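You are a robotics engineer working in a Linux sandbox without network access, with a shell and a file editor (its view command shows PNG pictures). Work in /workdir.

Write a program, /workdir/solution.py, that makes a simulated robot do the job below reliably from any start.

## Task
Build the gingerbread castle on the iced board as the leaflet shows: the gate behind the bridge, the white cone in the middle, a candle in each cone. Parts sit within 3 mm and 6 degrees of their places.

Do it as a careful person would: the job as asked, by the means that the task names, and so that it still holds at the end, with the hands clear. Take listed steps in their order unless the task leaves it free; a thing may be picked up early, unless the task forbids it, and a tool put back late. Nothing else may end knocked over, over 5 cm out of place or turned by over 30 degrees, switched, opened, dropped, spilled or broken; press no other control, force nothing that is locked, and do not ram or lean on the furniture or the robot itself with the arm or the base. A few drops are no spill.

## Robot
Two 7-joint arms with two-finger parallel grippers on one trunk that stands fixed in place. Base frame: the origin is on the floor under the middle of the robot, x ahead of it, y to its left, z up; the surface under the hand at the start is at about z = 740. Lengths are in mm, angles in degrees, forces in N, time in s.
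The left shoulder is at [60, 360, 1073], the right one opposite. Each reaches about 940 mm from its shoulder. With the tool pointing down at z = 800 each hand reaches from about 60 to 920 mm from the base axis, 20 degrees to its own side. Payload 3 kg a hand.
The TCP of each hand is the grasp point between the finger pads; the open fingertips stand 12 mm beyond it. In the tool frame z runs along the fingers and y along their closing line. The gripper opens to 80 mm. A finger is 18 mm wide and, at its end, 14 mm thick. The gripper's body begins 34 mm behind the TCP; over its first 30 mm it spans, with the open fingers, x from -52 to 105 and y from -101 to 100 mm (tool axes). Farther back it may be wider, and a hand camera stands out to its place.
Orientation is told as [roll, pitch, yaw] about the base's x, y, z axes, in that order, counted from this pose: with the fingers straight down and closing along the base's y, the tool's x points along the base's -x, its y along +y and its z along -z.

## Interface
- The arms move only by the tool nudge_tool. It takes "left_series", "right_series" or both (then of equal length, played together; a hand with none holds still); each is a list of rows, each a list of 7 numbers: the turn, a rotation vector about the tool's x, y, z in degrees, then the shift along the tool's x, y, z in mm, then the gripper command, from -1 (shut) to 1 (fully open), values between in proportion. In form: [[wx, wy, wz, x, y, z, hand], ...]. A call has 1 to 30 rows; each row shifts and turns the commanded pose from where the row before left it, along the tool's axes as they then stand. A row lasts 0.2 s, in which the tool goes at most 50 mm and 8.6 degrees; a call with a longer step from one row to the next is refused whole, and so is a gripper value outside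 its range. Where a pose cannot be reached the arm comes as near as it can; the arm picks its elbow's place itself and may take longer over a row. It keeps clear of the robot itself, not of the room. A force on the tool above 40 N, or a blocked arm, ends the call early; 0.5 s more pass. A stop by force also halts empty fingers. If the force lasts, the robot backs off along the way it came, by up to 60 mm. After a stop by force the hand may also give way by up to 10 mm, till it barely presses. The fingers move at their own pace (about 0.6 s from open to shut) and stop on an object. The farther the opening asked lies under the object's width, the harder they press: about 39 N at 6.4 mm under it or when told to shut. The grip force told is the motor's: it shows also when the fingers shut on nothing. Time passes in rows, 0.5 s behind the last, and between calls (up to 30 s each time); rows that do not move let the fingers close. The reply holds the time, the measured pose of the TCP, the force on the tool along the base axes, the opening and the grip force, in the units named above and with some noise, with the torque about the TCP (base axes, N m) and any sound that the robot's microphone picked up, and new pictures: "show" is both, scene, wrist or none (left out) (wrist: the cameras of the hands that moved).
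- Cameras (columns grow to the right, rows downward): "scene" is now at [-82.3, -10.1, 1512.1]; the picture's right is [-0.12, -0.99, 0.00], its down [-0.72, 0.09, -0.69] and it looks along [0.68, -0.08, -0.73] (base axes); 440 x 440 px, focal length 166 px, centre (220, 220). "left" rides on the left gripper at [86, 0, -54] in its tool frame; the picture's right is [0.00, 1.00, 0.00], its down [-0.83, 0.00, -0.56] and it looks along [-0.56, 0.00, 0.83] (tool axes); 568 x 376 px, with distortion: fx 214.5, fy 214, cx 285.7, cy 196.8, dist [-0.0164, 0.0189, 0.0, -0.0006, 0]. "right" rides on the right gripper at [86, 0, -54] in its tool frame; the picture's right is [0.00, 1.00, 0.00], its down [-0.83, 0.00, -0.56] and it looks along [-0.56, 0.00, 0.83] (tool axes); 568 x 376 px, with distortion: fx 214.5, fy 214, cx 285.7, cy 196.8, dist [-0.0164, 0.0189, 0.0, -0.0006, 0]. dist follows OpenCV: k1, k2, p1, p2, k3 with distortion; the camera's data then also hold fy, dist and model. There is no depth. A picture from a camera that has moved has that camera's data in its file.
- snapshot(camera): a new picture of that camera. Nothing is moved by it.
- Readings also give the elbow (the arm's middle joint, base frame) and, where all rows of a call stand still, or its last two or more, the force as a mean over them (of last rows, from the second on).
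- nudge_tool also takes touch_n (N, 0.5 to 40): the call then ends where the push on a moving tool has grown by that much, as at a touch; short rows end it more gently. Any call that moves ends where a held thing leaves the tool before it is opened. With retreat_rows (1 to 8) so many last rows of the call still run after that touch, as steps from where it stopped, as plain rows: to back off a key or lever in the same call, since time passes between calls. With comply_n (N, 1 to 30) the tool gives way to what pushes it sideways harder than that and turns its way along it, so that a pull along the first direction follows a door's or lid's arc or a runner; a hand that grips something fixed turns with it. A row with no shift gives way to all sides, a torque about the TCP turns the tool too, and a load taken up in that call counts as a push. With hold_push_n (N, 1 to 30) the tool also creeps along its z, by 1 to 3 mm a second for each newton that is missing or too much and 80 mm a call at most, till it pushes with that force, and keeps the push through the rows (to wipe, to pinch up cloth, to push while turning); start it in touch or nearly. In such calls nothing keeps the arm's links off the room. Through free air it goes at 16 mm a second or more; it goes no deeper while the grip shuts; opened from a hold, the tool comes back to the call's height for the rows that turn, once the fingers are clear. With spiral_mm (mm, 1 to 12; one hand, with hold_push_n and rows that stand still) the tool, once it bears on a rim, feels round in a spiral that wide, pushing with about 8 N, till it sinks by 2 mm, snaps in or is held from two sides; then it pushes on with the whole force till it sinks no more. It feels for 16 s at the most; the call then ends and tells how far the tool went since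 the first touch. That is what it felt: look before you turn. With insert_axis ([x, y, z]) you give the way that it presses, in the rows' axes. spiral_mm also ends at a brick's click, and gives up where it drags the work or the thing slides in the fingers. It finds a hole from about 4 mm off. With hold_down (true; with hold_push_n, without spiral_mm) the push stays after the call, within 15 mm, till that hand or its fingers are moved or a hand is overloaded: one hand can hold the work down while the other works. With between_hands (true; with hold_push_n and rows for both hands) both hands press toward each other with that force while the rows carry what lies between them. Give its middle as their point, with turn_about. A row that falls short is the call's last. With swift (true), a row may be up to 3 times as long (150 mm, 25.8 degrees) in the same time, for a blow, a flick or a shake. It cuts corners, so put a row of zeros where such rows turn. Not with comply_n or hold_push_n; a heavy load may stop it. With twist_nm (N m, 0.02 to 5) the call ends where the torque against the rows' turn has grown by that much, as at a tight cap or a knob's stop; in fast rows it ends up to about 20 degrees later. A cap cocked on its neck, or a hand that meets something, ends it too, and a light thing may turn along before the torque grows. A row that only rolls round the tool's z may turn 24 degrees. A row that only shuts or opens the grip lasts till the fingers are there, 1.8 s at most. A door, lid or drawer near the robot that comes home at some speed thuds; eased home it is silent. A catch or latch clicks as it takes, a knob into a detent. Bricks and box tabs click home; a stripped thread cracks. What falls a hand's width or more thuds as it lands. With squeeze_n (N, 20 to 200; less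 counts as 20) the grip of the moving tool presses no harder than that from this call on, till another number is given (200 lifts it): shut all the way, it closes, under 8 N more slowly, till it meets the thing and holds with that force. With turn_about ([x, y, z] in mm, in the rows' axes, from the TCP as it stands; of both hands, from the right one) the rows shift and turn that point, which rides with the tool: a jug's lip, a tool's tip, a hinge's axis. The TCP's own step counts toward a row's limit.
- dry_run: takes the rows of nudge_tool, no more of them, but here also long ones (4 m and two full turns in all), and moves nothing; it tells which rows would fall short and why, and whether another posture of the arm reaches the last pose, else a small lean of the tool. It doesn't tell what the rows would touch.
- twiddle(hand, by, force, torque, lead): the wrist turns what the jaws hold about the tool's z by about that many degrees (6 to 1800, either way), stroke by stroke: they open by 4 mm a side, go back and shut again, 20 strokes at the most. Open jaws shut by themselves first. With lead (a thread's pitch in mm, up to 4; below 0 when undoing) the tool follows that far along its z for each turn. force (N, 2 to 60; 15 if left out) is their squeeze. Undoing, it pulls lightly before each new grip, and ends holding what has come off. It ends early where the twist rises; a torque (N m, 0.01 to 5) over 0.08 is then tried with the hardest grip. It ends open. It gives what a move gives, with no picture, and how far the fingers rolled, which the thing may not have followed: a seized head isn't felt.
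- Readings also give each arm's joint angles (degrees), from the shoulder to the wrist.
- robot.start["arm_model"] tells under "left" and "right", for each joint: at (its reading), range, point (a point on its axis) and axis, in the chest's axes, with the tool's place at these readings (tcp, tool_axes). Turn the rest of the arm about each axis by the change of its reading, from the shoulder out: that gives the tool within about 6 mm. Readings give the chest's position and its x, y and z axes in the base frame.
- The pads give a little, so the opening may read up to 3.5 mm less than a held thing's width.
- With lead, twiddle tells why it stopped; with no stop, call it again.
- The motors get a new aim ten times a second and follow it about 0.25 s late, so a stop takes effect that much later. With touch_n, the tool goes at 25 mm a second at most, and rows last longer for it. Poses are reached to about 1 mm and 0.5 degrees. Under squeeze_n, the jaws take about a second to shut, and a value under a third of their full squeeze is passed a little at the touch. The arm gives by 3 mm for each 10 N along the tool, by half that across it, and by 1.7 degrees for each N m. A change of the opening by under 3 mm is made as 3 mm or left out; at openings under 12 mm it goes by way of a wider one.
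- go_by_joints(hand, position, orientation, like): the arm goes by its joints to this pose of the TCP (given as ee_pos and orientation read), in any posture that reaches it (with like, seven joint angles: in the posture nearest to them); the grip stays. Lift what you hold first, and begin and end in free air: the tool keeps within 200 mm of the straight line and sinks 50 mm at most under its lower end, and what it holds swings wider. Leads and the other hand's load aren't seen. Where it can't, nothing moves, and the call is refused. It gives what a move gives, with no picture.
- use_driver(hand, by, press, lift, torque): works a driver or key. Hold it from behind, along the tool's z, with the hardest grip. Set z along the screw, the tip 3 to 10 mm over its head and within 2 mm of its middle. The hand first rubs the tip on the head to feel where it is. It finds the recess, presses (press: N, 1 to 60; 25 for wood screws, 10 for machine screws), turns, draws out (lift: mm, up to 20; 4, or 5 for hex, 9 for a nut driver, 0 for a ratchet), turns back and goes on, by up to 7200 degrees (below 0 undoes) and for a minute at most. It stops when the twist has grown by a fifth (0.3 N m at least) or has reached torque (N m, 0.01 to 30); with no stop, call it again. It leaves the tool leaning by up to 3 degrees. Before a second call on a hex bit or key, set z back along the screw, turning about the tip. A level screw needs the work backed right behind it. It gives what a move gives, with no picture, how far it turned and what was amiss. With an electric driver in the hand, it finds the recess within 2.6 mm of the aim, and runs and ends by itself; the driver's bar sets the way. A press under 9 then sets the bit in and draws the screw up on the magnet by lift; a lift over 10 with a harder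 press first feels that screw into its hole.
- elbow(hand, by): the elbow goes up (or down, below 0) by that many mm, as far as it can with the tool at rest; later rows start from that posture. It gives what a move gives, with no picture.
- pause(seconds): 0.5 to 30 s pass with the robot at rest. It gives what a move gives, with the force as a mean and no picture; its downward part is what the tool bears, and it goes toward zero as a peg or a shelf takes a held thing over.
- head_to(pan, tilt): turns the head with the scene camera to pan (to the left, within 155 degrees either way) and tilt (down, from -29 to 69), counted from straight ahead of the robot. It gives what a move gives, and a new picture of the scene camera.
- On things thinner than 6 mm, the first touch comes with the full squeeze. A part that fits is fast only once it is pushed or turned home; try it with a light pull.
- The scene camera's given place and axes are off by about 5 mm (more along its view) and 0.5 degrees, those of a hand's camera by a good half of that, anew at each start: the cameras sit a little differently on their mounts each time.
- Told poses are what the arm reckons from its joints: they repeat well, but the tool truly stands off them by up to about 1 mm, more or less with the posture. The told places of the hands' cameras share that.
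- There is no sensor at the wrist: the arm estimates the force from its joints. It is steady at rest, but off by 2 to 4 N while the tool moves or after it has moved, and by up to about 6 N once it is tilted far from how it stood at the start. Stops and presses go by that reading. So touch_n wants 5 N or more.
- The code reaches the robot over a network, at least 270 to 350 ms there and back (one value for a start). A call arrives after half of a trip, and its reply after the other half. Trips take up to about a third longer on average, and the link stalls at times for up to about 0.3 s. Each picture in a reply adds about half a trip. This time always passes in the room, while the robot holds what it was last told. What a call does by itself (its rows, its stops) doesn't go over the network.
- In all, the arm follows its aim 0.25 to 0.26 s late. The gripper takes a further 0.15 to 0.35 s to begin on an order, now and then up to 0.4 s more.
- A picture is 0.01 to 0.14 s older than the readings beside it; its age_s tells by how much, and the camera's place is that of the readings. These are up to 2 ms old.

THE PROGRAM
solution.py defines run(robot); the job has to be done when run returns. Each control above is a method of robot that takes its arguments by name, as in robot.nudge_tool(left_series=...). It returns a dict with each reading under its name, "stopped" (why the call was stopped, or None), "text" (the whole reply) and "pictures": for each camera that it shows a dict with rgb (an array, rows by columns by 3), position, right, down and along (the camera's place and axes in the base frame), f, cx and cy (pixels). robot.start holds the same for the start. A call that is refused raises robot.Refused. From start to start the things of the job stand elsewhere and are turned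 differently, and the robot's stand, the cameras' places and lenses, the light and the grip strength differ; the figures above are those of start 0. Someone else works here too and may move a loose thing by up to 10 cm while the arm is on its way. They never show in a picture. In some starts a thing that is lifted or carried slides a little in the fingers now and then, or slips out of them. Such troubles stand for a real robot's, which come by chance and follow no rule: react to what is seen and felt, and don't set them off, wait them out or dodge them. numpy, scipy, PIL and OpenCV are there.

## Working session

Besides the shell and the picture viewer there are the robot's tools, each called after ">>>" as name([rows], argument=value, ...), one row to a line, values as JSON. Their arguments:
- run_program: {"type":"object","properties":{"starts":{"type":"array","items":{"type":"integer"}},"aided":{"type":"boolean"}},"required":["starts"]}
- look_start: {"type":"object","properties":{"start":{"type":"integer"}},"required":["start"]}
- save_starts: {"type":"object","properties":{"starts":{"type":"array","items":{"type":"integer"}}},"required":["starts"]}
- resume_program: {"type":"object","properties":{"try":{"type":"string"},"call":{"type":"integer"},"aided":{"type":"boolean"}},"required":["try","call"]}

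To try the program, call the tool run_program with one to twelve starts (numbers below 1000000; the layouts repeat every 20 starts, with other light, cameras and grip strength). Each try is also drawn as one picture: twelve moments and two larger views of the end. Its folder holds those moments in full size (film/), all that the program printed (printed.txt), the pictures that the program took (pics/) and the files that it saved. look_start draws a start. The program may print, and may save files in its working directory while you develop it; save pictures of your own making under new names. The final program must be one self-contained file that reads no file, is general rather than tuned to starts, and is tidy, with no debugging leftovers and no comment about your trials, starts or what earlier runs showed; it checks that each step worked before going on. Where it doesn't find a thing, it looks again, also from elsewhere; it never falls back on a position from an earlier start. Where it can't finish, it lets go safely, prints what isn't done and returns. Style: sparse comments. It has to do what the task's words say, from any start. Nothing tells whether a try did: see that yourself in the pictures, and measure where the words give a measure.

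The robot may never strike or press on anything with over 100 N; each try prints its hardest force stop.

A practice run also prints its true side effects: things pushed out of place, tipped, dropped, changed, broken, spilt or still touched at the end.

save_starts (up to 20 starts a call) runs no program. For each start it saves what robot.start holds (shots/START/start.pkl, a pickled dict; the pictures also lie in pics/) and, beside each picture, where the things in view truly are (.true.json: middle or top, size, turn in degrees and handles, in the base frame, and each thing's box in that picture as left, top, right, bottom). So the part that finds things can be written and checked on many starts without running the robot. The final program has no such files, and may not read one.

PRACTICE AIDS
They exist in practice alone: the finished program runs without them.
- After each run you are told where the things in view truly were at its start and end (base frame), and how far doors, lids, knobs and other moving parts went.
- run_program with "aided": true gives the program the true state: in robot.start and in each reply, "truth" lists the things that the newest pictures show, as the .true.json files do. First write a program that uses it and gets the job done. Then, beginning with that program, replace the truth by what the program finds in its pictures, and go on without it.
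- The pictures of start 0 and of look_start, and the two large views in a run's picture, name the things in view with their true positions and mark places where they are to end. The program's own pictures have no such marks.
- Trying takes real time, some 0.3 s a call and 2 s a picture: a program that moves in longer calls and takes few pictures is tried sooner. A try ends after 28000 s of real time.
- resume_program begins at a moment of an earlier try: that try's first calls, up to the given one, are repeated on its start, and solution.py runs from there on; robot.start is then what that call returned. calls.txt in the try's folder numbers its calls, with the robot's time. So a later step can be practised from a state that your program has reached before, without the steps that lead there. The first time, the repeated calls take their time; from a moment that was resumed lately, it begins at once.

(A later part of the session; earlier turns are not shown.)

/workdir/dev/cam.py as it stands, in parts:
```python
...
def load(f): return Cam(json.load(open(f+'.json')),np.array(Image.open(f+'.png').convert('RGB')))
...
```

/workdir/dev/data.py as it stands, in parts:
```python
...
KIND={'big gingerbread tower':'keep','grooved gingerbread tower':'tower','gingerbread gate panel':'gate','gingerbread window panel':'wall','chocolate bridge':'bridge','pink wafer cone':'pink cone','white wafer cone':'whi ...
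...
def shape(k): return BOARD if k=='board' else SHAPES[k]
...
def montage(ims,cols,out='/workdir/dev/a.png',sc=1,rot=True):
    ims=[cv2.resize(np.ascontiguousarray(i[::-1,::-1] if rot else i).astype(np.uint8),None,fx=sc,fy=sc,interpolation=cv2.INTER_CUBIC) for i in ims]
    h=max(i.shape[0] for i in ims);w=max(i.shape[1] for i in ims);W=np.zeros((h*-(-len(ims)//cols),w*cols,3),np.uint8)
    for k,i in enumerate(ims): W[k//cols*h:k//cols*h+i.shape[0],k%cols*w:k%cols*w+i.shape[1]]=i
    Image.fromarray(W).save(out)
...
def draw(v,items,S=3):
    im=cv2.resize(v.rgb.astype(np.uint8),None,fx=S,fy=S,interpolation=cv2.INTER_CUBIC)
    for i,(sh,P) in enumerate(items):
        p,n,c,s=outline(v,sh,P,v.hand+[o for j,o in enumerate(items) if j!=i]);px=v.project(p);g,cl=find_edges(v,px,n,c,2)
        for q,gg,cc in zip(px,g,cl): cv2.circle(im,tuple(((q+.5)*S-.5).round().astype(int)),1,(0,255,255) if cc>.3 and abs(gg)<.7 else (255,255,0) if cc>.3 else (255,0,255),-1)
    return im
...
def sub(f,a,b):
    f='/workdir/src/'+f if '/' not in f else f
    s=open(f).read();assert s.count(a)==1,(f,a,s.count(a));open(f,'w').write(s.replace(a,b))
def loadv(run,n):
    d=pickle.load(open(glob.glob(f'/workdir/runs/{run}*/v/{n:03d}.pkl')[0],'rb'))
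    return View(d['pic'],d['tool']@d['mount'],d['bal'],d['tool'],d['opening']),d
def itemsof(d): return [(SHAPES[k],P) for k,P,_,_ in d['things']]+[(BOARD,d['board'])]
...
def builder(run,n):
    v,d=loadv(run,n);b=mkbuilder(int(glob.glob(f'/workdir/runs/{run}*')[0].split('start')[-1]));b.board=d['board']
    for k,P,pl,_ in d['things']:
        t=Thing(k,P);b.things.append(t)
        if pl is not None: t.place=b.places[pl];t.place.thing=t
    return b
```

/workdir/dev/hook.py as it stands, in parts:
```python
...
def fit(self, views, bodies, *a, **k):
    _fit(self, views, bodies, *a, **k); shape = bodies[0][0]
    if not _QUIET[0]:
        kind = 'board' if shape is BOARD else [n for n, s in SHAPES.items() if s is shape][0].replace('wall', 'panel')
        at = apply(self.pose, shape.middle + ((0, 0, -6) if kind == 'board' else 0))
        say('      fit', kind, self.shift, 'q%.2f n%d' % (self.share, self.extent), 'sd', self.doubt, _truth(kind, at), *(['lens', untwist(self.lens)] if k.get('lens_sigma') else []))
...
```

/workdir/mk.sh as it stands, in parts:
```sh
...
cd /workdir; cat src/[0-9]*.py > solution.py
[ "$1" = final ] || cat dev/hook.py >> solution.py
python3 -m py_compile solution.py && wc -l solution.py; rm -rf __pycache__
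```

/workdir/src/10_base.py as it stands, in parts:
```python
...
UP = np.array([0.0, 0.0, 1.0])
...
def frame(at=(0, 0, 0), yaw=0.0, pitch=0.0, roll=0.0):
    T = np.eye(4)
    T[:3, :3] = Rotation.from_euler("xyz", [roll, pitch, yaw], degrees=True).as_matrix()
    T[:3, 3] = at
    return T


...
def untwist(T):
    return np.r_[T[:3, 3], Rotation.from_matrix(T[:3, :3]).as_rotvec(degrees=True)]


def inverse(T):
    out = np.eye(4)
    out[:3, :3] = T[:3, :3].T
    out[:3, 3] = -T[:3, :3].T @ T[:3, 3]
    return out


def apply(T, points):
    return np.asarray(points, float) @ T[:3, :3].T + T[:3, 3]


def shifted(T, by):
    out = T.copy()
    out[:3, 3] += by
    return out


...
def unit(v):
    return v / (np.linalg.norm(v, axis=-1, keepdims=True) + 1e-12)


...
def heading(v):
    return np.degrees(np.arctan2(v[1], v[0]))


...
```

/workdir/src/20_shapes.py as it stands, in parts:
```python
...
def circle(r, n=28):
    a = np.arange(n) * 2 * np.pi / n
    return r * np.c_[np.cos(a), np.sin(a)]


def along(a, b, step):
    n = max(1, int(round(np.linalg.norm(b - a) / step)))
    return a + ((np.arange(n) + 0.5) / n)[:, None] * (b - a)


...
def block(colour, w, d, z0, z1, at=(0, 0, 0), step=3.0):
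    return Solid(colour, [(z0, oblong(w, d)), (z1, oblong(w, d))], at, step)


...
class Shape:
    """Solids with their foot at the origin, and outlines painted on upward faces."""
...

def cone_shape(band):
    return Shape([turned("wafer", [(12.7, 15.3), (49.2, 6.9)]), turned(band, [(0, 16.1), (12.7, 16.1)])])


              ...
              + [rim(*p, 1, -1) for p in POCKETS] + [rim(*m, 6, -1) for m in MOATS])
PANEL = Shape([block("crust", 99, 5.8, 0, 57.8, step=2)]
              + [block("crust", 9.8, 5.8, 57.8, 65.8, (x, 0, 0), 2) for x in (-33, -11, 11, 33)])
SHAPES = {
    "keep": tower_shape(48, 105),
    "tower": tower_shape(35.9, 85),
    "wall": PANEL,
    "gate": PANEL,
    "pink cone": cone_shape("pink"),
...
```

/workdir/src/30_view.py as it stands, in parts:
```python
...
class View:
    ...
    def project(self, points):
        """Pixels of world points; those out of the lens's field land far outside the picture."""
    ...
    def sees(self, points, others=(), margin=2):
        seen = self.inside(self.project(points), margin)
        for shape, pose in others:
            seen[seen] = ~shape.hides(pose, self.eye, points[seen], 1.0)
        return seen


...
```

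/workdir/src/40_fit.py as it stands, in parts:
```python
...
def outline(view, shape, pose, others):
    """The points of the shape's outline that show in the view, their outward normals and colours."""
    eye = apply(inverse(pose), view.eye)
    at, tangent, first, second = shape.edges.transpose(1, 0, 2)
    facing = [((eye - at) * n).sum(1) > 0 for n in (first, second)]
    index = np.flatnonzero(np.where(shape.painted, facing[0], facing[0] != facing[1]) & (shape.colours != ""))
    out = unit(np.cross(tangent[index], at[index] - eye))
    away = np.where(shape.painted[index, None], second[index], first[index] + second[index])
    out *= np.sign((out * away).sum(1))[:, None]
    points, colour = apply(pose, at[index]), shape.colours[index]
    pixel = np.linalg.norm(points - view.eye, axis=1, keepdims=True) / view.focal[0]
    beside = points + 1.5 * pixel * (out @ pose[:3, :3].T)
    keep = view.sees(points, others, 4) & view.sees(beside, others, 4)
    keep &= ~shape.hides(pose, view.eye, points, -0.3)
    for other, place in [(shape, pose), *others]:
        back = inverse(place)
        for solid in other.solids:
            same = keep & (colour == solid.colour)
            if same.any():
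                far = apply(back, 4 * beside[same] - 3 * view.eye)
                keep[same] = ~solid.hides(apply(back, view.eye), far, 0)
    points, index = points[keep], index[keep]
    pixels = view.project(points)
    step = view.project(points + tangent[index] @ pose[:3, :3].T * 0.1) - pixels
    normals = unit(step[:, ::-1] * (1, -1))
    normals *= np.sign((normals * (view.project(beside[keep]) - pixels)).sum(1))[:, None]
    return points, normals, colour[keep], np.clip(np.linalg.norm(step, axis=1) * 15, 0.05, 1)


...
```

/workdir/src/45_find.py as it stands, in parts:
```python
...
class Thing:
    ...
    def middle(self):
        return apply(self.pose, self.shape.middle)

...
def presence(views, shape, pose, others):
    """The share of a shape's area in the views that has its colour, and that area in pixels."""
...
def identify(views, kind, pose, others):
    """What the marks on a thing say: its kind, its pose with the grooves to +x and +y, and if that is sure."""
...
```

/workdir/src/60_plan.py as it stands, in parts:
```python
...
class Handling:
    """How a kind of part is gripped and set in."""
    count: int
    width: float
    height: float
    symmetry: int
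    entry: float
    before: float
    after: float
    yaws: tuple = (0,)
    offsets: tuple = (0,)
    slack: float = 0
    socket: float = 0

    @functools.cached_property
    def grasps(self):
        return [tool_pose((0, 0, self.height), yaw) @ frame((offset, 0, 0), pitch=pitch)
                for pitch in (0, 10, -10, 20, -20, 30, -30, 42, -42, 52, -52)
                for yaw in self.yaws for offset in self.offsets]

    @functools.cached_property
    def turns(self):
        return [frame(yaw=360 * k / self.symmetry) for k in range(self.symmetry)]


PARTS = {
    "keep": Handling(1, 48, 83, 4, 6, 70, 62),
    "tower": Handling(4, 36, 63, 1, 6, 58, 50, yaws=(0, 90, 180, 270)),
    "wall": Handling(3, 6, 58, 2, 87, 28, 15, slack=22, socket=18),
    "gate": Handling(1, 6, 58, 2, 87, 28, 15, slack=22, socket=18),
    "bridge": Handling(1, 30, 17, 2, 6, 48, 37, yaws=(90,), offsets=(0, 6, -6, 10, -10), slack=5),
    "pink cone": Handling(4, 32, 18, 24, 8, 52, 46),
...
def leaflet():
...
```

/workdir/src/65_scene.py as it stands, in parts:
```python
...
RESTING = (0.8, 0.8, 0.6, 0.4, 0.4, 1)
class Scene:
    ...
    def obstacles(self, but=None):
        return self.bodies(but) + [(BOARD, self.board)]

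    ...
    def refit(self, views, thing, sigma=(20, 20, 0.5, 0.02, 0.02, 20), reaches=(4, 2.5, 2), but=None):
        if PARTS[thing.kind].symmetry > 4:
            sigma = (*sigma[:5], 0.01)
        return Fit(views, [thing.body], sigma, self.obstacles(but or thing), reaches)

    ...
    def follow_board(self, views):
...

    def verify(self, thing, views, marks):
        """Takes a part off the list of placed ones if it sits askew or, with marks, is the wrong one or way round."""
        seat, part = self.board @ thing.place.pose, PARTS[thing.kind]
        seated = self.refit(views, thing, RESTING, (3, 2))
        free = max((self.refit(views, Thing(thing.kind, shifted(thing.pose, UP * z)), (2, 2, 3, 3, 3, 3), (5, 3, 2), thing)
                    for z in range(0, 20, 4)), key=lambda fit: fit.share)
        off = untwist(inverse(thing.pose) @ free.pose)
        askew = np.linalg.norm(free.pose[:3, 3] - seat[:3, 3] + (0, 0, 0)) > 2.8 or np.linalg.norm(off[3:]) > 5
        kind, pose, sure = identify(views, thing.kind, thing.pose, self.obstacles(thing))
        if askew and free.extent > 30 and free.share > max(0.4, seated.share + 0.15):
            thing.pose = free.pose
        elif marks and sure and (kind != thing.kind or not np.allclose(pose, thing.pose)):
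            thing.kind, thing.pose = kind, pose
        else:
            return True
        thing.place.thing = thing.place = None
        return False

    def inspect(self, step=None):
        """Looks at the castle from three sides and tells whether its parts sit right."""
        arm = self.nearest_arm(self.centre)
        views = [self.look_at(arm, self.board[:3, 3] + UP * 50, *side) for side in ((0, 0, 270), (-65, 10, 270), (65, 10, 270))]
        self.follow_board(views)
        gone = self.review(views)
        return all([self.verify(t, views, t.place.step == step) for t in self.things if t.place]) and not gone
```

View /workdir/dev/a.png

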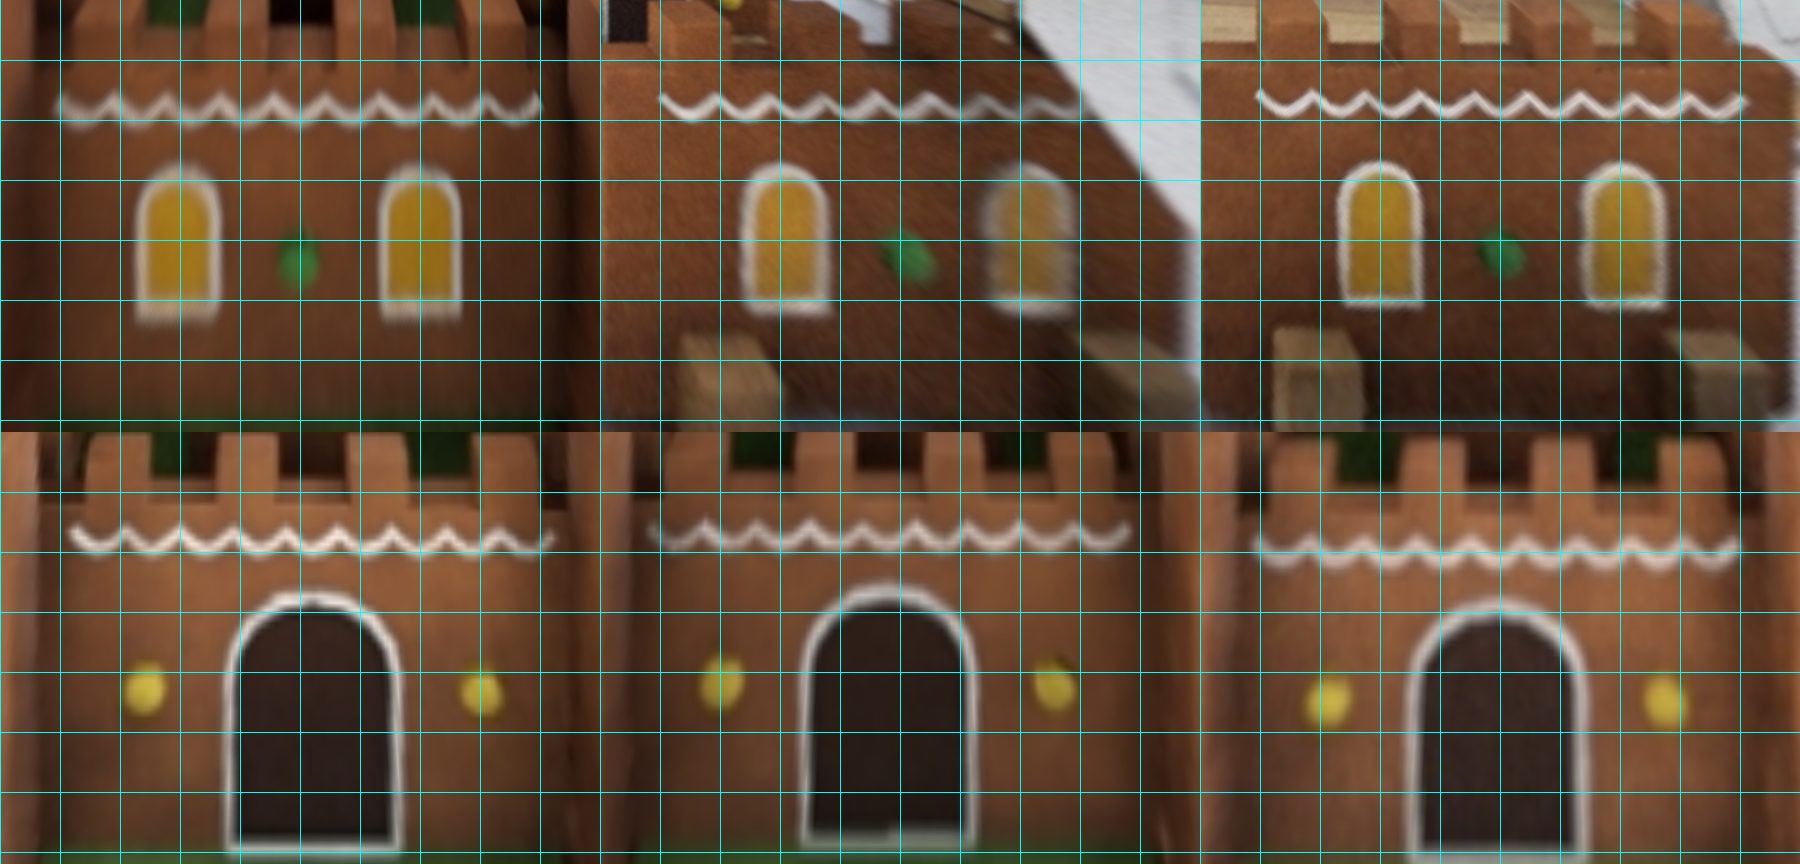

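```bash
cd /workdir && cat > dev/err.py <<'E'
# true errors of the placed parts, from the truth in the saved looks (aided runs)
exec(open('/workdir/dev/data.py').read())
def final_errors(run):
    fs=sorted(glob.glob(f'/workdir/runs/{run}/v/*.pkl'));pls=leaflet();got={};B=None
    for f in fs[::-1][:45]:
        T=pickle.load(open(f,'rb'))['truth'] or []
        for t in T:
            if KIND.get(t['name'])=='board' and B is None: B=frame([*t['centre'][:2],758],t['yaw'])@frame([0,22,0])
        if B is None: continue
        for t in T:
            k=KIND.get(t['name'])
            for j,p in enumerate(pls):
                if p.kind!=k or j in got: continue
                H={'keep':113,'tower':93,'wall':66,'gate':66,'bridge':16,'candle':56}.get(k,50)
                e=apply(inverse(B@p.pose),t['centre'])-(0,0,H/2);sym=PARTS[k].symmetry
                if np.linalg.norm(e)<25: got[j]=(e,0 if sym>4 else (t['yaw']-heading((B@p.pose)[:,0])+180/sym)%(360/sym)-180/sym,t['tilt'])
    return pls,got
if __name__=='__main__':
  for run in sorted(r.split('/')[-1] for a in sys.argv[1:] if a[0]!='-' for r in glob.glob(f'/workdir/runs/{a}*')):
    pls,got=final_errors(run)
    if '-v' in sys.argv:
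        print(run)
        for j in sorted(got): print('  ',j,pls[j].kind,got[j][0].round(1),'yaw %.0f tilt %g'%got[j][1:])
    else: print(run,' '.join('%s%s'%(p.kind[0].upper() if j in(0,5,9,14) else '',('%.1f'%np.linalg.norm(got[j][0])+('/%d'%max(abs(got[j][1]),got[j][2]) if max(abs(got[j][1]),got[j][2])>2.5 else '')) if j in got else '?') for j,p in enumerate(pls)))
E
python3 dev/err.py 010_start28 -v;python3 dev/err.py 010_start20 010_start28 010_start34 010_start37 010_start39; python3 -c "
import pickle;d=pickle.load(open('/workdir/runs/010_start28/v/118.pkl','rb'));print(len(d['truth']));print(d['truth'][0]);print([t for t in d['truth'] if 'candle' in t['name']][0])"
```

```text
010_start28
   0 keep [ 0.7  0.2 -0.5] yaw 0 tilt 0
   1 tower [-0.2  0.3 -0.5] yaw 1 tilt 0
   2 tower [ 0.3 -0.5 -0.5] yaw -1 tilt 0
   3 tower [-0.6  0.  -0.5] yaw 0 tilt 0
   4 tower [ 0.  -0.1 -0.5] yaw 0 tilt 0
   5 gate [1.1 0.9 0. ] yaw 0 tilt 0
   6 wall [ 0.7 -1.   0. ] yaw -1 tilt 0
   7 wall [-1.3  0.4  0. ] yaw 0 tilt 0
   8 wall [0.3 0.4 0. ] yaw 0 tilt 0
   9 bridge [ 0.3 -0.4  0. ] yaw 0 tilt 0
   10 pink cone [0.8 0.4 0. ] yaw 0 tilt 0
   11 pink cone [ 0.6 -0.7  0. ] yaw 0 tilt 0
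   12 pink cone [ 0.7 -1.   0. ] yaw 0 tilt 0
   13 pink cone [0.9 0.1 0. ] yaw 0 tilt 0
   15 candle [0.8 0.4 0. ] yaw 0 tilt 0
   17 candle [ 0.7 -1.   0. ] yaw 0 tilt 0
   19 candle [1.7 0.3 0. ] yaw 0 tilt 0
010_start20 K1.6 1.5 1.4 1.2 1.3 G2.4 0.4 1.7 1.5 B1.3 0.8 0.5 1.0 0.7 W0.1 0.8 0.5 1.1 0.7 0.1
010_start28 K0.9 0.6 0.8 0.8 0.5 G1.4 1.2 1.3 0.5 B0.4 0.9 0.9 1.2 0.9 W? 0.9 ? 1.2 ? 1.7
010_start34 K1.0 0.7 0.7 0.6 0.6 G0.7 2.0 1.8 1.1 B3.4/9 0.4 0.4 0.3 0.8 W? ? ? ? ? ?
010_start37 K0.6 0.7 0.7 0.6 1.0 G1.9 1.1 1.4 0.8 B? 1.0 1.3 1.3 0.3 W? ? 1.3 1.3 ? ?
010_start39 K0.8 0.6 1.1 1.2 0.7 G1.0 2.5 1.9 0.7 B0.6 0.4 0.6 1.3 0.9 W? 0.6 ? 1.1 0.9 ?
16
{'name': 'iced cake board', 'centre': [595.0, -15.0, 749.0], 'size': [208.0, 244.0, 18.0], 'yaw': -96.0, 'tilt': 0, 'foot_top_z': [740.0, 758.0]}
{'name': 'birthday candle', 'centre': [617.0, -19.0, 921.0], 'size': [6.0, 6.0, 56.0], 'yaw': -67.0, 'tilt': 0, 'foot_top_z': [893.0, 949.0]}
```

```bash
cd /workdir
python3 - <<'E'
import re,numpy as np
for s in (20,28,34,37,39):
    L=open(f'/workdir/runs/010_start{s}/log.txt').read().split('PLAN')
    for b in L:
        if not re.match(r' \d+ (wall|gate)',b): continue
        out=[]
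        for m in re.finditer(r'fit panel \[([^\]]*)\].*?T\(d\[([^\]]*)\] yaw(-?\d+)',b):
            sh=np.array(m[1].split(),float);d=np.array(m[2].split(),float);y=np.radians(float(m[3]))
            out.append('%5.1f(%4.1f,%4.1f,%4.1f)z%4.1f'%(d[0]*np.cos(y)+d[1]*np.sin(y),sh[0],sh[2],sh[4],d[2]))
        print(s,b[:8],' |'.join(out[:6]))
E
```

```text
20  7 wall    0.4( 0.5,-0.1, 0.0)z 0.2 |  0.3(-0.1, 0.0, 0.0)z 0.1 | -2.1( 1.9,-0.9, 0.5)z-0.3 | -2.9( 0.3,-0.1, 0.2)z-0.9 | -2.4( 0.1,-0.7, 0.0)z 0.8
20  6 wall   -0.6(-0.1,-0.1, 0.0)z 0.2 | -0.2( 0.5, 0.1, 0.0)z 0.1 |  0.6(-0.2, 0.2,-0.1)z 1.0 |  1.2( 0.0,-0.2, 0.1)z 0.7 |  1.1( 0.1,-0.6, 0.0)z 0.5
20  8 wall    1.0( 1.3, 0.1,-0.0)z-0.0 | -0.6(-1.6, 0.2,-0.0)z-0.2 |  0.5(-1.0, 0.2, 0.3)z 0.1 |  0.8(-0.0,-0.1, 0.1)z 0.2 | -1.1(-0.0, 0.0, 0.0)z-0.2
20  5 gate   -0.7( 0.2, 0.1,-0.0)z 0.0 | -2.0(-1.3, 0.3, 0.0)z-0.2 | -0.2(-1.3, 0.7,-0.4)z 0.6 |  0.1(-0.5,-0.2, 0.8)z 0.9 | -1.1( 0.0,-0.1, 0.0)z-0.1
28  7 wall    1.3( 0.9,-0.1,-0.0)z 0.2 |  1.0(-0.2, 0.1,-0.0)z 0.1 |  0.9(-0.0,-0.5, 0.7)z-0.7 |  1.6( 0.2, 0.6,-0.8)z-0.5 |  1.9( 0.1,-1.3,-0.0)z 1.1
28  8 wall    0.8( 0.8,-0.0, 0.0)z 0.1 |  0.4(-0.4, 0.3,-0.0)z-0.1 | -0.4( 1.0,-1.3,-1.4)z-1.6 | -0.7(-0.5, 1.0, 1.5)z-0.6 |  0.2( 0.1,-0.2, 0.0)z-0.4
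28  6 wall    1.3( 0.7,-0.1, 0.0)z 0.2 | -0.2(-1.4, 0.2,-0.0)z 0.0 |  0.0(-0.5,-1.4,-0.7)z-0.9 | -0.8( 0.5, 0.6, 0.8)z-0.5 | -0.8( 0.1,-1.5,-0.0)z 1.1
28  5 gate    0.4( 0.6, 0.1,-0.0)z 0.0 | -0.3(-0.6, 0.3,-0.0)z-0.2 |  1.4(-1.1,-0.0, 0.3)z 0.1 |  1.9(-0.1, 0.4,-0.3)z 0.6 |  1.7(-0.1,-0.2,-0.0)z-0.2
34  7 wall    0.5( 0.4,-0.2, 0.0)z 0.3 |  0.9( 0.3, 0.0, 0.0)z 0.3 |  0.6( 0.3,-0.2, 0.1)z 0.2 | -0.7( 0.9,-0.4, 0.1)z 0.1 | -1.5( 0.1,-1.1, 0.0)z 1.0
34  6 wall    0.8( 1.0,-0.1, 0.0)z 0.2 |  0.5(-0.3, 0.1,-0.0)z 0.1 | -0.0( 0.4,-0.0, 0.1)z-0.1 |  0.5( 0.2, 0.0,-0.1)z 0.3 | -1.2( 0.1,-0.1, 0.0)z 0.2
34  8 wall    1.5( 0.8,-0.1, 0.0)z 0.2 |  0.8(-0.7, 0.0,-0.0)z 0.2 | -0.0( 0.2,-0.5, 0.8)z-0.3 | -0.0( 0.3, 0.1,-0.2)z-0.2 | -1.0( 0.1,-1.0,-0.0)z 1.0
34  5 gate    0.5( 0.5,-0.1, 0.0)z 0.2 | -0.1(-0.6, 0.1, 0.0)z 0.0 |  0.2(-1.0,-0.2, 0.4)z 0.0 |  0.8( 0.7, 0.6,-1.2)z 1.2 |  1.0( 0.1,-0.9, 0.0)z 1.0
37  7 wall   -0.0(-0.7, 0.1,-0.0)z-0.0 | -0.7(-0.7, 0.2, 0.0)z-0.2 | -0.6( 0.2,-0.1,-0.2)z 0.1 | -0.7(-0.3, 0.2,-0.1)z-0.7 |  1.0( 0.1,-0.3, 0.0)z 0.5
37  6 wall    0.8( 0.2,-0.0, 0.0)z 0.1 |  1.4( 0.6, 0.2,-0.0)z-0.0 | -0.2( 0.4,-0.8, 0.1)z-0.4 |  0.2(-0.4, 0.7, 0.4)z 0.1 | -0.7( 0.1,-0.9,-0.0)z 1.0
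37  8 wall   -0.0(-0.2, 0.0,-0.0)z 0.1 | -1.0(-1.0, 0.2,-0.0)z-0.2 | -0.8(-1.2,-0.3, 0.8)z-0.5 | -0.4( 0.2,-0.3,-0.7)z-0.4 | -0.5( 0.1,-0.9, 0.0)z 1.0
37  5 gate    0.7( 0.3, 0.1,-0.0)z-0.0 | -0.8(-1.5, 0.2,-0.0)z-0.3 |  0.4(-1.2, 0.2,-0.1)z-0.6 | -0.7( 0.7,-0.3, 0.3)z 0.1 | -1.7( 0.1,-0.8, 0.0)z 0.8
39  7 wall   -0.3(-0.3,-0.1, 0.0)z 0.2 |  0.3( 0.5, 0.3,-0.0)z-0.1 | -0.0( 0.2,-0.8, 1.2)z-1.1 | -0.7( 0.6, 0.1,-0.6)z-1.3 | -1.1( 0.1,-0.8, 0.0)z 0.6
39  8 wall   -0.3( 0.0,-0.1, 0.0)z 0.2 | -0.6(-0.3, 0.4,-0.0)z-0.2 | -0.8(-0.4,-0.5, 0.5)z-1.2 | -0.6(-0.2,-0.2, 0.0)z-1.1 | -1.0( 0.1,-0.5, 0.0)z 0.1
39  6 wall   -0.3( 0.4,-0.0, 0.0)z 0.1 | -0.2( 0.1, 0.4,-0.0)z-0.3 | -1.5( 0.8,-0.4, 0.3)z-0.8 | -0.6(-0.1, 0.6,-1.0)z 0.4 |  1.4( 0.1,-0.6, 0.0)z 0.2
39  5 gate   -0.1( 0.5, 0.1,-0.0)z 0.0 | -0.1(-0.1, 0.2,-0.0)z-0.1 |  1.0(-0.1, 0.1,-0.1)z-0.1 |  1.3(-0.3,-0.1, 0.3)z-0.6 |  1.2( 0.0, 0.1, 0.0)z-0.5
```

```bash
cd /workdir && python3 - <<'E'
exec(open('dev/data.py').read())
sub('20_shapes.py','''def cone_shape(band):''','''def panel_shape(colour, half, foot, top, centres):
    """A panel with arches of that colour painted on both faces."""
    solids = [block("crust", 99, 5.8, 0, 57.8, step=2)]
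    solids += [block("crust", 9.8, 5.8, 57.8, 65.8, (x, 0, 0), 2) for x in (-33, -11, 11, 33)]
    arch = np.vstack([[(half, foot)], circle(half, 12)[:7] + (0, top - half), [(-half, foot)]])
    edges = []
    for x, side in itertools.product(centres, (1, -1)):
        points = np.insert(arch + (x, 0), 1, 2.9 * side, axis=1)
        edges += [(p, unit(b - a), (0, side, 0), np.cross((0, -1, 0), unit(a - b)))
                  for a, b in zip(points, points[1:]) for p in along(a, b, 1.5)]
    return Shape(solids, [(colour, np.array(edges))])


def cone_shape(band):''')
sub('20_shapes.py','''PANEL = Shape([block("crust", 99, 5.8, 0, 57.8, step=2)]
              + [block("crust", 9.8, 5.8, 57.8, 65.8, (x, 0, 0), 2) for x in (-33, -11, 11, 33)])
''','')
sub('20_shapes.py','''    "wall": PANEL,
    "gate": PANEL,''','''    "wall": panel_shape("window", 6.5, 20, 42.5, (-20, 20)),
    "gate": panel_shape("dark", 12.6, 8, 41, (0,)),''')
sub('40_fit.py','''    facing = [((eye - at) * n).sum(1) > 0 for n in (first, second)]
    index = np.flatnonzero(np.where(shape.painted, facing[0], facing[0] != facing[1]) & (shape.colours != ""))''','''    facing = [(unit(eye - at) * n).sum(1) for n in (first, second)]
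    index = np.flatnonzero(np.where(shape.painted, facing[0] > 0.25, facing[0] * facing[1] < 0) & (shape.colours != ""))''')
s=open('dev/hook.py').read().replace(".replace('wall', 'panel')",".replace('wall', 'panel').replace('gate', 'panel')");open('dev/hook.py','w').write(s)
E
cat > dev/t.py <<'E'
exec(open('/workdir/dev/data.py').read())
e=SHAPES['wall'].edges[SHAPES['wall'].painted];print(e[[0,20,40]].round(1).tolist())
ims=[]
for run in ('010_start39','010_start28','010_start20'):
    N=len(glob.glob(f'runs/{run}/v/*'));ns=(N-5,N-4,N-3)
    b=builder(run,ns[0]);views=[loadv(run,n)[0] for n in ns];b.follow_board(views);T=sum((loadv(run,n)[1]['truth'] for n in ns),[])
    for th in b.things:
        if th.kind not in('wall','gate'): continue
        F=[b.refit(views,Thing(th.kind,shifted(th.pose,UP*z)),(2,.7,1.5,.7,1.5,.7),(4,3,2),th) for z in range(-12,17,4)];f=max(F,key=lambda f:f.support)
        t=min(T,key=lambda t:np.linalg.norm(t['centre']-th.middle))
        print('%-5s'%th.kind,' '.join('%5.1f/%3d/%2d'%((f.pose-th.pose)[2,3],f.support,f.share*100) for f in F),untwist(inverse(th.pose)@f.pose).round(1),'true',apply(inverse(th.pose),t['centre'])[:2].round(1))
    ims+=[draw(v,b.obstacles(),3)[3*60:3*320,3*170:3*400] for v in views[:2]]
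montage(ims,3,sc=.8)
E
python3 dev/t.py
```

```text
[[[-13.5, 2.9, 20.7], [0.0, 0.0, 1.0], [0.0, 1.0, 0.0], [1.0, 0.0, 0.0]], [[-25.0, 2.9, 39.8], [-0.7, 0.0, -0.7], [0.0, 1.0, 0.0], [-0.7, 0.0, 0.7]], [[-13.5, -2.9, 29.5], [0.0, 0.0, 1.0], [0.0, -1.0, 0.0], [1.0, 0.0, 0.0]]]
wall  -11.9/ 61/46  -7.6/ 82/60  -4.1/ 87/56   1.4/148/67   3.3/152/69   6.5/129/58  11.8/111/49  15.9/105/47 [ 0.3  1.   3.3  0.4  0.5 -0.1] true [ 1.1 -0.4]
wall  -10.7/ 42/24  -3.9/ 90/51  -1.8/102/59  -0.3/113/51   2.3/106/46   4.9/ 92/39   9.4/ 59/25  14.4/ 24/ 9 [ 0.7 -0.  -0.3 -0.1  0.8  0. ] true [1.6 1.2]
wall  -11.0/ 41/26  -7.8/ 48/29  -2.5/ 71/42  -0.1/ 78/33   2.4/ 69/29   7.0/ 34/14  12.0/ 27/11  15.9/ 28/11 [-0.8 -0.2 -0.1  0.3 -0.5  0.1] true [-1.2 -0.9]
gate   -7.5/ 72/48  -3.4/113/76  -1.9/119/82  -0.9/135/61   0.6/133/58   4.8/100/44  11.2/ 62/25  15.8/ 47/19 [-0.5  0.  -0.9  0.1 -0.2  0.1] true [-0.7  0.7]
wall  -11.7/ 45/28  -4.9/ 65/39  -2.0/ 88/50  -0.2/ 95/46   2.0/ 94/40   4.2/ 84/34  11.8/ 28/12  16.1/ 24/ 9 [-0.   0.1 -0.2  0.  -0.1  0.1] true [-1.  -0.6]
wall  -11.1/ 43/30  -4.5/ 80/51  -2.0/ 92/58  -0.2/ 98/47   1.3/ 95/44   3.6/ 80/36  11.1/ 28/12  15.4/ 12/ 5 [-0.3  0.2 -0.2 -0.3  0.  -0. ] true [-1.2  0.8]
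wall  -11.9/ 64/39  -7.7/ 72/44  -3.4/ 97/53   0.0/138/52   3.4/116/42   7.6/100/36  12.0/ 94/34  16.0/ 92/33 [ 0.1  0.9  0.   0.1 -0.   0.2] true [ 0.6 -1.2]
gate  -10.3/ 65/40  -5.2/ 90/57  -2.1/108/68  -0.7/127/49   2.2/110/44   7.1/ 94/35  11.7/ 79/30  15.0/ 75/29 [-0.2 -0.4 -0.7  0.5 -0.2  0.1] true [-1.6 -0.5]
wall   -9.8/ 56/34  -3.5/107/64  -1.8/114/68  -0.5/122/57   1.7/114/51   4.7/ 96/42  10.7/ 52/22  13.8/ 48/20 [ 1.5 -0.2 -0.5  0.1  0.1 -0.2] true [2.1 0.1]
wall  -10.8/ 59/38  -4.7/ 72/42  -1.5/114/50   0.2/116/46   1.8/108/43   4.3/ 85/34  12.1/ 53/20  16.0/ 50/18 [ 0.  -0.4  0.2  0.1  0.1 -0.2] true [0.7 0.4]
wall  -11.9/ 51/37  -7.3/ 74/47  -0.8/144/66   1.2/149/69   2.5/146/67   6.1/118/53  11.4/104/46  15.8/ 96/42 [-0.7  1.   1.2  0.4 -0.4 -0.2] true [-0.6  0.1]
gate   -6.9/ 71/47  -3.2/111/74  -2.2/109/78  -1.3/114/56   1.3/119/51   5.8/ 88/38  10.3/ 66/26  15.8/ 49/20 [ 0.6 -0.6  1.3  0.6  0.6  0.2] true [ 1.2 -1.4]
```

```bash
cd /workdir && python3 - <<'E'
exec(open('dev/data.py').read())
sub('60_plan.py','''    socket: float = 0

''','''    socket: float = 0
    play: tuple = (2, 2, 2, 5, 5, 3)

''')
sub('60_plan.py','''    "wall": Handling(3, 6, 58, 2, 87, 28, 15, slack=22, socket=18),
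    "gate": Handling(1, 6, 58, 2, 87, 28, 15, slack=22, socket=18),
''','''    "wall": Handling(3, 6, 58, 2, 87, 28, 15, slack=22, socket=18, play=(2, 0.7, 1.5, 0.7, 1.5, 0.7)),
    "gate": Handling(1, 6, 58, 2, 87, 28, 15, slack=22, socket=18, play=(2, 0.7, 1.5, 0.7, 1.5, 0.7)),
''')
s=open('src/65_scene.py').read()
a=s.index('    def verify');b=s.index('    def inspect')
s=s[:a]+'''    def verify(self, thing, views, marks):
        """Takes a part off the list of placed ones if it sits askew or, with marks, is the wrong one or way round."""
        seated = self.refit(views, thing, RESTING, (3, 2))
        free = max((self.refit(views, Thing(thing.kind, shifted(thing.pose, UP * z)), PARTS[thing.kind].play, (5, 3, 2), thing)
                    for z in range(0, 20, 4)), key=lambda fit: fit.support)
        off = np.linalg.norm(apply(free.pose, thing.shape.middle) - thing.middle)
        turn = np.linalg.norm(untwist(inverse(thing.pose) @ free.pose)[3:])
        kind, pose, sure = identify(views, thing.kind, thing.pose, self.obstacles(thing))
        if (off > 2.6 or turn > 5) and free.support > 1.25 * seated.support + 8 and free.share > max(0.35, seated.share + 0.05):
            thing.pose = free.pose
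        elif marks and sure and (kind != thing.kind or not np.allclose(pose, thing.pose)):
            thing.kind, thing.pose = kind, pose
        else:
            return True
        thing.place.thing = thing.place = None
        return False

'''+s[b:]
open('src/65_scene.py','w').write(s)
E
cat > dev/t.py <<'E'
exec(open('/workdir/dev/data.py').read())
ims=[]
for run,n0,ns in (('010_start34',94,(95,96,97)),('010_start37',107,(108,109,110))):
    b=builder(run,n0);views=[loadv(run,n)[0] for n in ns];b.follow_board(views)
    for th in list(b.things):
        if not th.place: continue
        s=b.refit(views,th,RESTING,(3,2))
        F=[b.refit(views,Thing(th.kind,shifted(th.pose,UP*z)),PARTS[th.kind].play,(5,3,2),th) for z in range(0,20,4)];f=max(F,key=lambda f:f.support)
        print('%-10s'%th.kind,'%d/%.2f %d/%.2f'%(s.support,s.share,f.support,f.share),untwist(inverse(th.pose)@f.pose).round(1),b.verify(th,views,False))
        if th.kind=='bridge':
            for v in views:
                c=(v.project(th.middle[None])[0]*5).astype(int);ims.append(draw(v,b.obstacles(),5)[c[1]-200:c[1]+200,c[0]-200:c[0]+200])
montage(ims,3)
E
python3 dev/t.py
```

```text
wall       83/0.55 77/0.51 [ 0.4  1.   0.1 -0.5 -0.1  0.1] True
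wall       65/0.55 68/0.53 [ 1.   0.7  1.1 -0.7 -0.2 -0.2] True
gate       176/0.76 193/0.76 [-0.8  0.1  1.4 -0.2 -0.1  0.1] True
wall       63/0.49 62/0.48 [ 0.6 -0.  -0.   0.1  0.   0.2] True
keep       127/0.74 128/0.75 [ 0.2  0.2  0.1 -0.4 -0.   0.1] True
tower      41/0.63 48/0.49 [ 0.5  1.1 12.  -0.1  0.8 -1.5] True
tower      52/0.65 53/0.65 [ 0.1  0.   1.8 -1.3  0.6 -0.5] True
tower      58/0.66 66/0.45 [ 0.1 -0.2 12.  -1.1 -0.7 -0.6] True
tower      39/0.48 51/0.35 [ 0.2  0.2 12.2  0.2  0.4 -1.4] True
pink cone  161/0.75 171/0.76 [-0.2  0.8  0.9 -0.7 -0.5 -0. ] True
pink cone  242/0.65 246/0.64 [ 0.3 -0.1  0.8 -0.2 -0.1 -0. ] True
pink cone  247/0.75 250/0.75 [ 0.2 -0.   1.  -0.7 -0.7  0. ] True
pink cone  249/0.68 254/0.69 [ 0.1  0.3  0.6 -0.2 -0.2  0. ] True
bridge     61/0.49 104/0.54 [ 0.9 -2.2  6.1  2.8 -2.9 -0.4] True
wall       69/0.48 69/0.49 [-0.5  0.7  1.6 -0.2 -0.6  0.2] True
wall       61/0.53 60/0.53 [-0.2  0.5 -1.4 -0.5 -0.3 -0.1] True
wall       54/0.38 55/0.38 [-0.2  0.1 -0.1 -0.1 -0.  -0. ] True
gate       148/0.73 157/0.70 [ 1.6  0.6  0.8 -0.4  0.6  0.1] True
candle     134/0.81 132/0.82 [-0.1  0.2 -0.1  0.4 -0.1 -0. ] True
candle     51/0.87 51/0.87 [-0.  -0.4  0.1 -0.2 -0.1  0. ] True
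keep       30/0.40 33/0.25 [ 1.  -0.4 14.7 -0.7 -1.9 -1.8] True
tower      26/0.55 31/0.43 [ 0.3  0.9  8.  -0.1  1.2 -1.4] True
tower      46/0.57 46/0.54 [-0.6  0.2  3.4 -0.9  0.6 -0.7] True
tower      34/0.41 46/0.31 [ 0.5  0.1 12.2 -0.4 -0.5 -2.3] True
tower      55/0.58 56/0.58 [-0.2  0.3  0.  -0.1 -0.1 -0.5] True
pink cone  222/0.60 225/0.60 [0.2 0.1 0.5 0.5 0.1 0. ] True
pink cone  182/0.52 182/0.52 [ 0.3 -0.1  0.6  0.1 -0.1  0. ] True
pink cone  168/0.60 181/0.60 [-0.7  1.6  1.8  0.3  0.2 -0. ] True
white cone 235/0.74 252/0.73 [ 0.4 -0.3  0.8  0.2 -0.4 -0. ] True
pink cone  75/0.53 87/0.56 [-1.8  0.1  2.9 -1.3 -1.8  0. ] True
bridge     51/0.37 74/0.40 [-0.2 -2.3  5.5  3.2  0.2 -0.7] True
candle     85/0.75 84/0.68 [-0.1  0.4  8.  -0.3 -0.4 -0. ] True
```

View /workdir/dev/a.png

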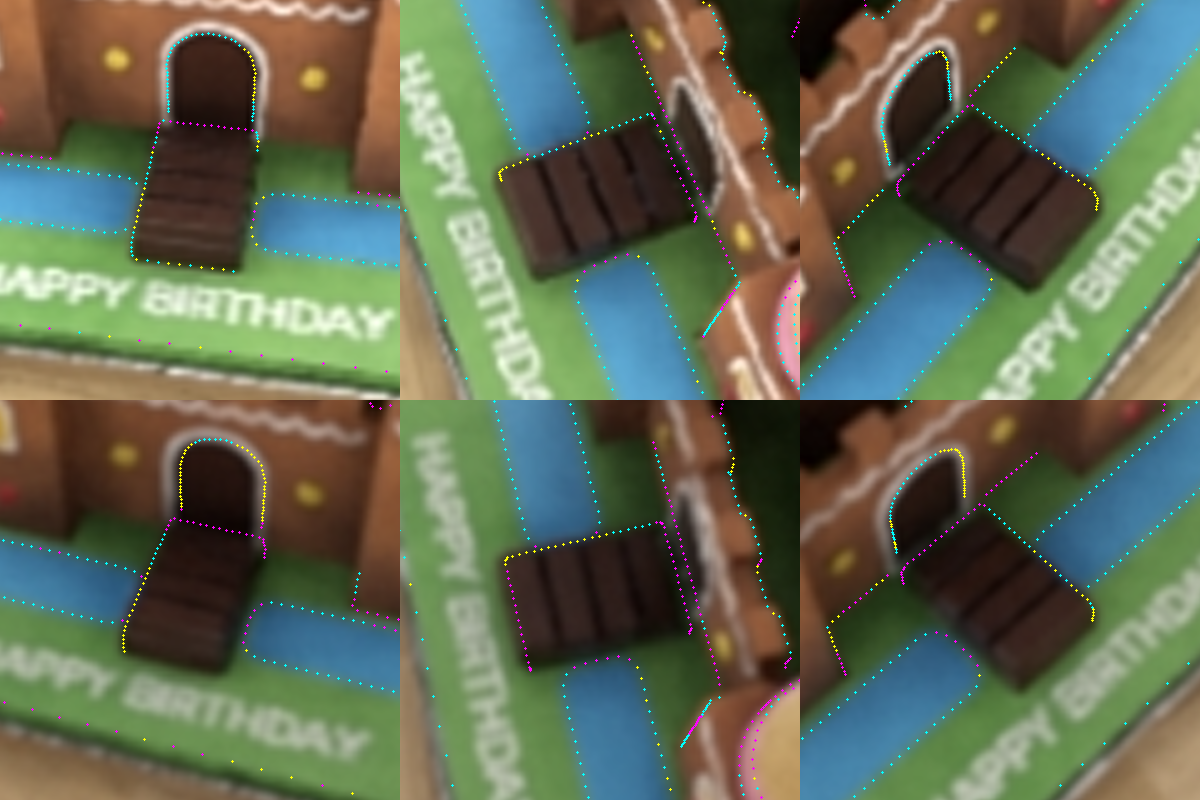

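```bash
cd /workdir && cat > dev/t2.py <<'E'
exec(open('/workdir/dev/data.py').read())
c=[]
for run in ('010_start39','010_start28','010_start37','010_start20','010_start34','010_start36'):
  for n in range(13,min(75,len(glob.glob(f'runs/{run}/v/*'))+1)):
    v,d=loadv(run,n);items=itemsof(d)
    for i,(k,P,pl,held) in enumerate(d['things']):
        if k!='bridge' or held or pl is not None: continue
        pts=apply(P,SHAPES[k].corners);e=apply(inverse(P),v.eye)
        if v.sees(pts,v.hand+items[:i]+items[i+1:],10).all(): c.append((np.linalg.norm(e),run,n,i,e.round()))
c.sort(key=lambda x:x[0]);ims=[]
side=[x for x in c if abs(x[4][0])>abs(x[4][1])][:4];end=[x for x in c if abs(x[4][0])<=abs(x[4][1])][:2]
for dist,run,n,i,e in side+end:
    v,d=loadv(run,n);items=itemsof(d);P=items[i][1];f=Fit([v],[items[i]],(2,2,.3,.02,.02,2),items[:i]+items[i+1:],(4,2,2));print(run,n,e,f.shift,f.share);P=f.pose
    m=v.project(apply(P,[[0,0,8]]))[0];R=int(214*34/dist);S=300/R
    M=np.array([[S,0,300-S*m[0]],[0,S,300-S*m[1]]]);im=cv2.warpAffine(v.rgb,M,(600,600),flags=cv2.INTER_CUBIC);im=(255*(im.clip(0,255)/255)**.6).astype(np.uint8)
    for p in v.project(apply(P,SHAPES['bridge'].edges[:,0])): cv2.circle(im,tuple((M@[*p,1]).round().astype(int)),1,(0,255,255),-1)
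    ims.append(im)
montage(ims,3)
E
python3 dev/t2.py
```

```text
010_start39 30 [ 92.  87. 122.] [ 1.37  0.83 -0.09  0.    0.    0.21] 0.5339013775764556
010_start28 15 [ 83. -81. 138.] [-0.27  0.92 -0.03  0.    0.    0.9 ] 0.4474908203707985
010_start39 24 [ -5.  -1. 181.] [-0.24  0.16 -0.03 -0.   -0.   -0.07] 0.7324653804288633
010_start34 36 [-93.  79. 135.] [-0.28 -0.   -0.04  0.   -0.    0.22] 0.4780869457555844
010_start36 15 [ -4.   9. 140.] [-0.49  0.62 -0.04 -0.   -0.    0.07] 0.8837007380924269
010_start37 19 [-91.  98.  83.] [ 0.44 -0.17 -0.07 -0.    0.    1.24] 0.3069054722411759
```

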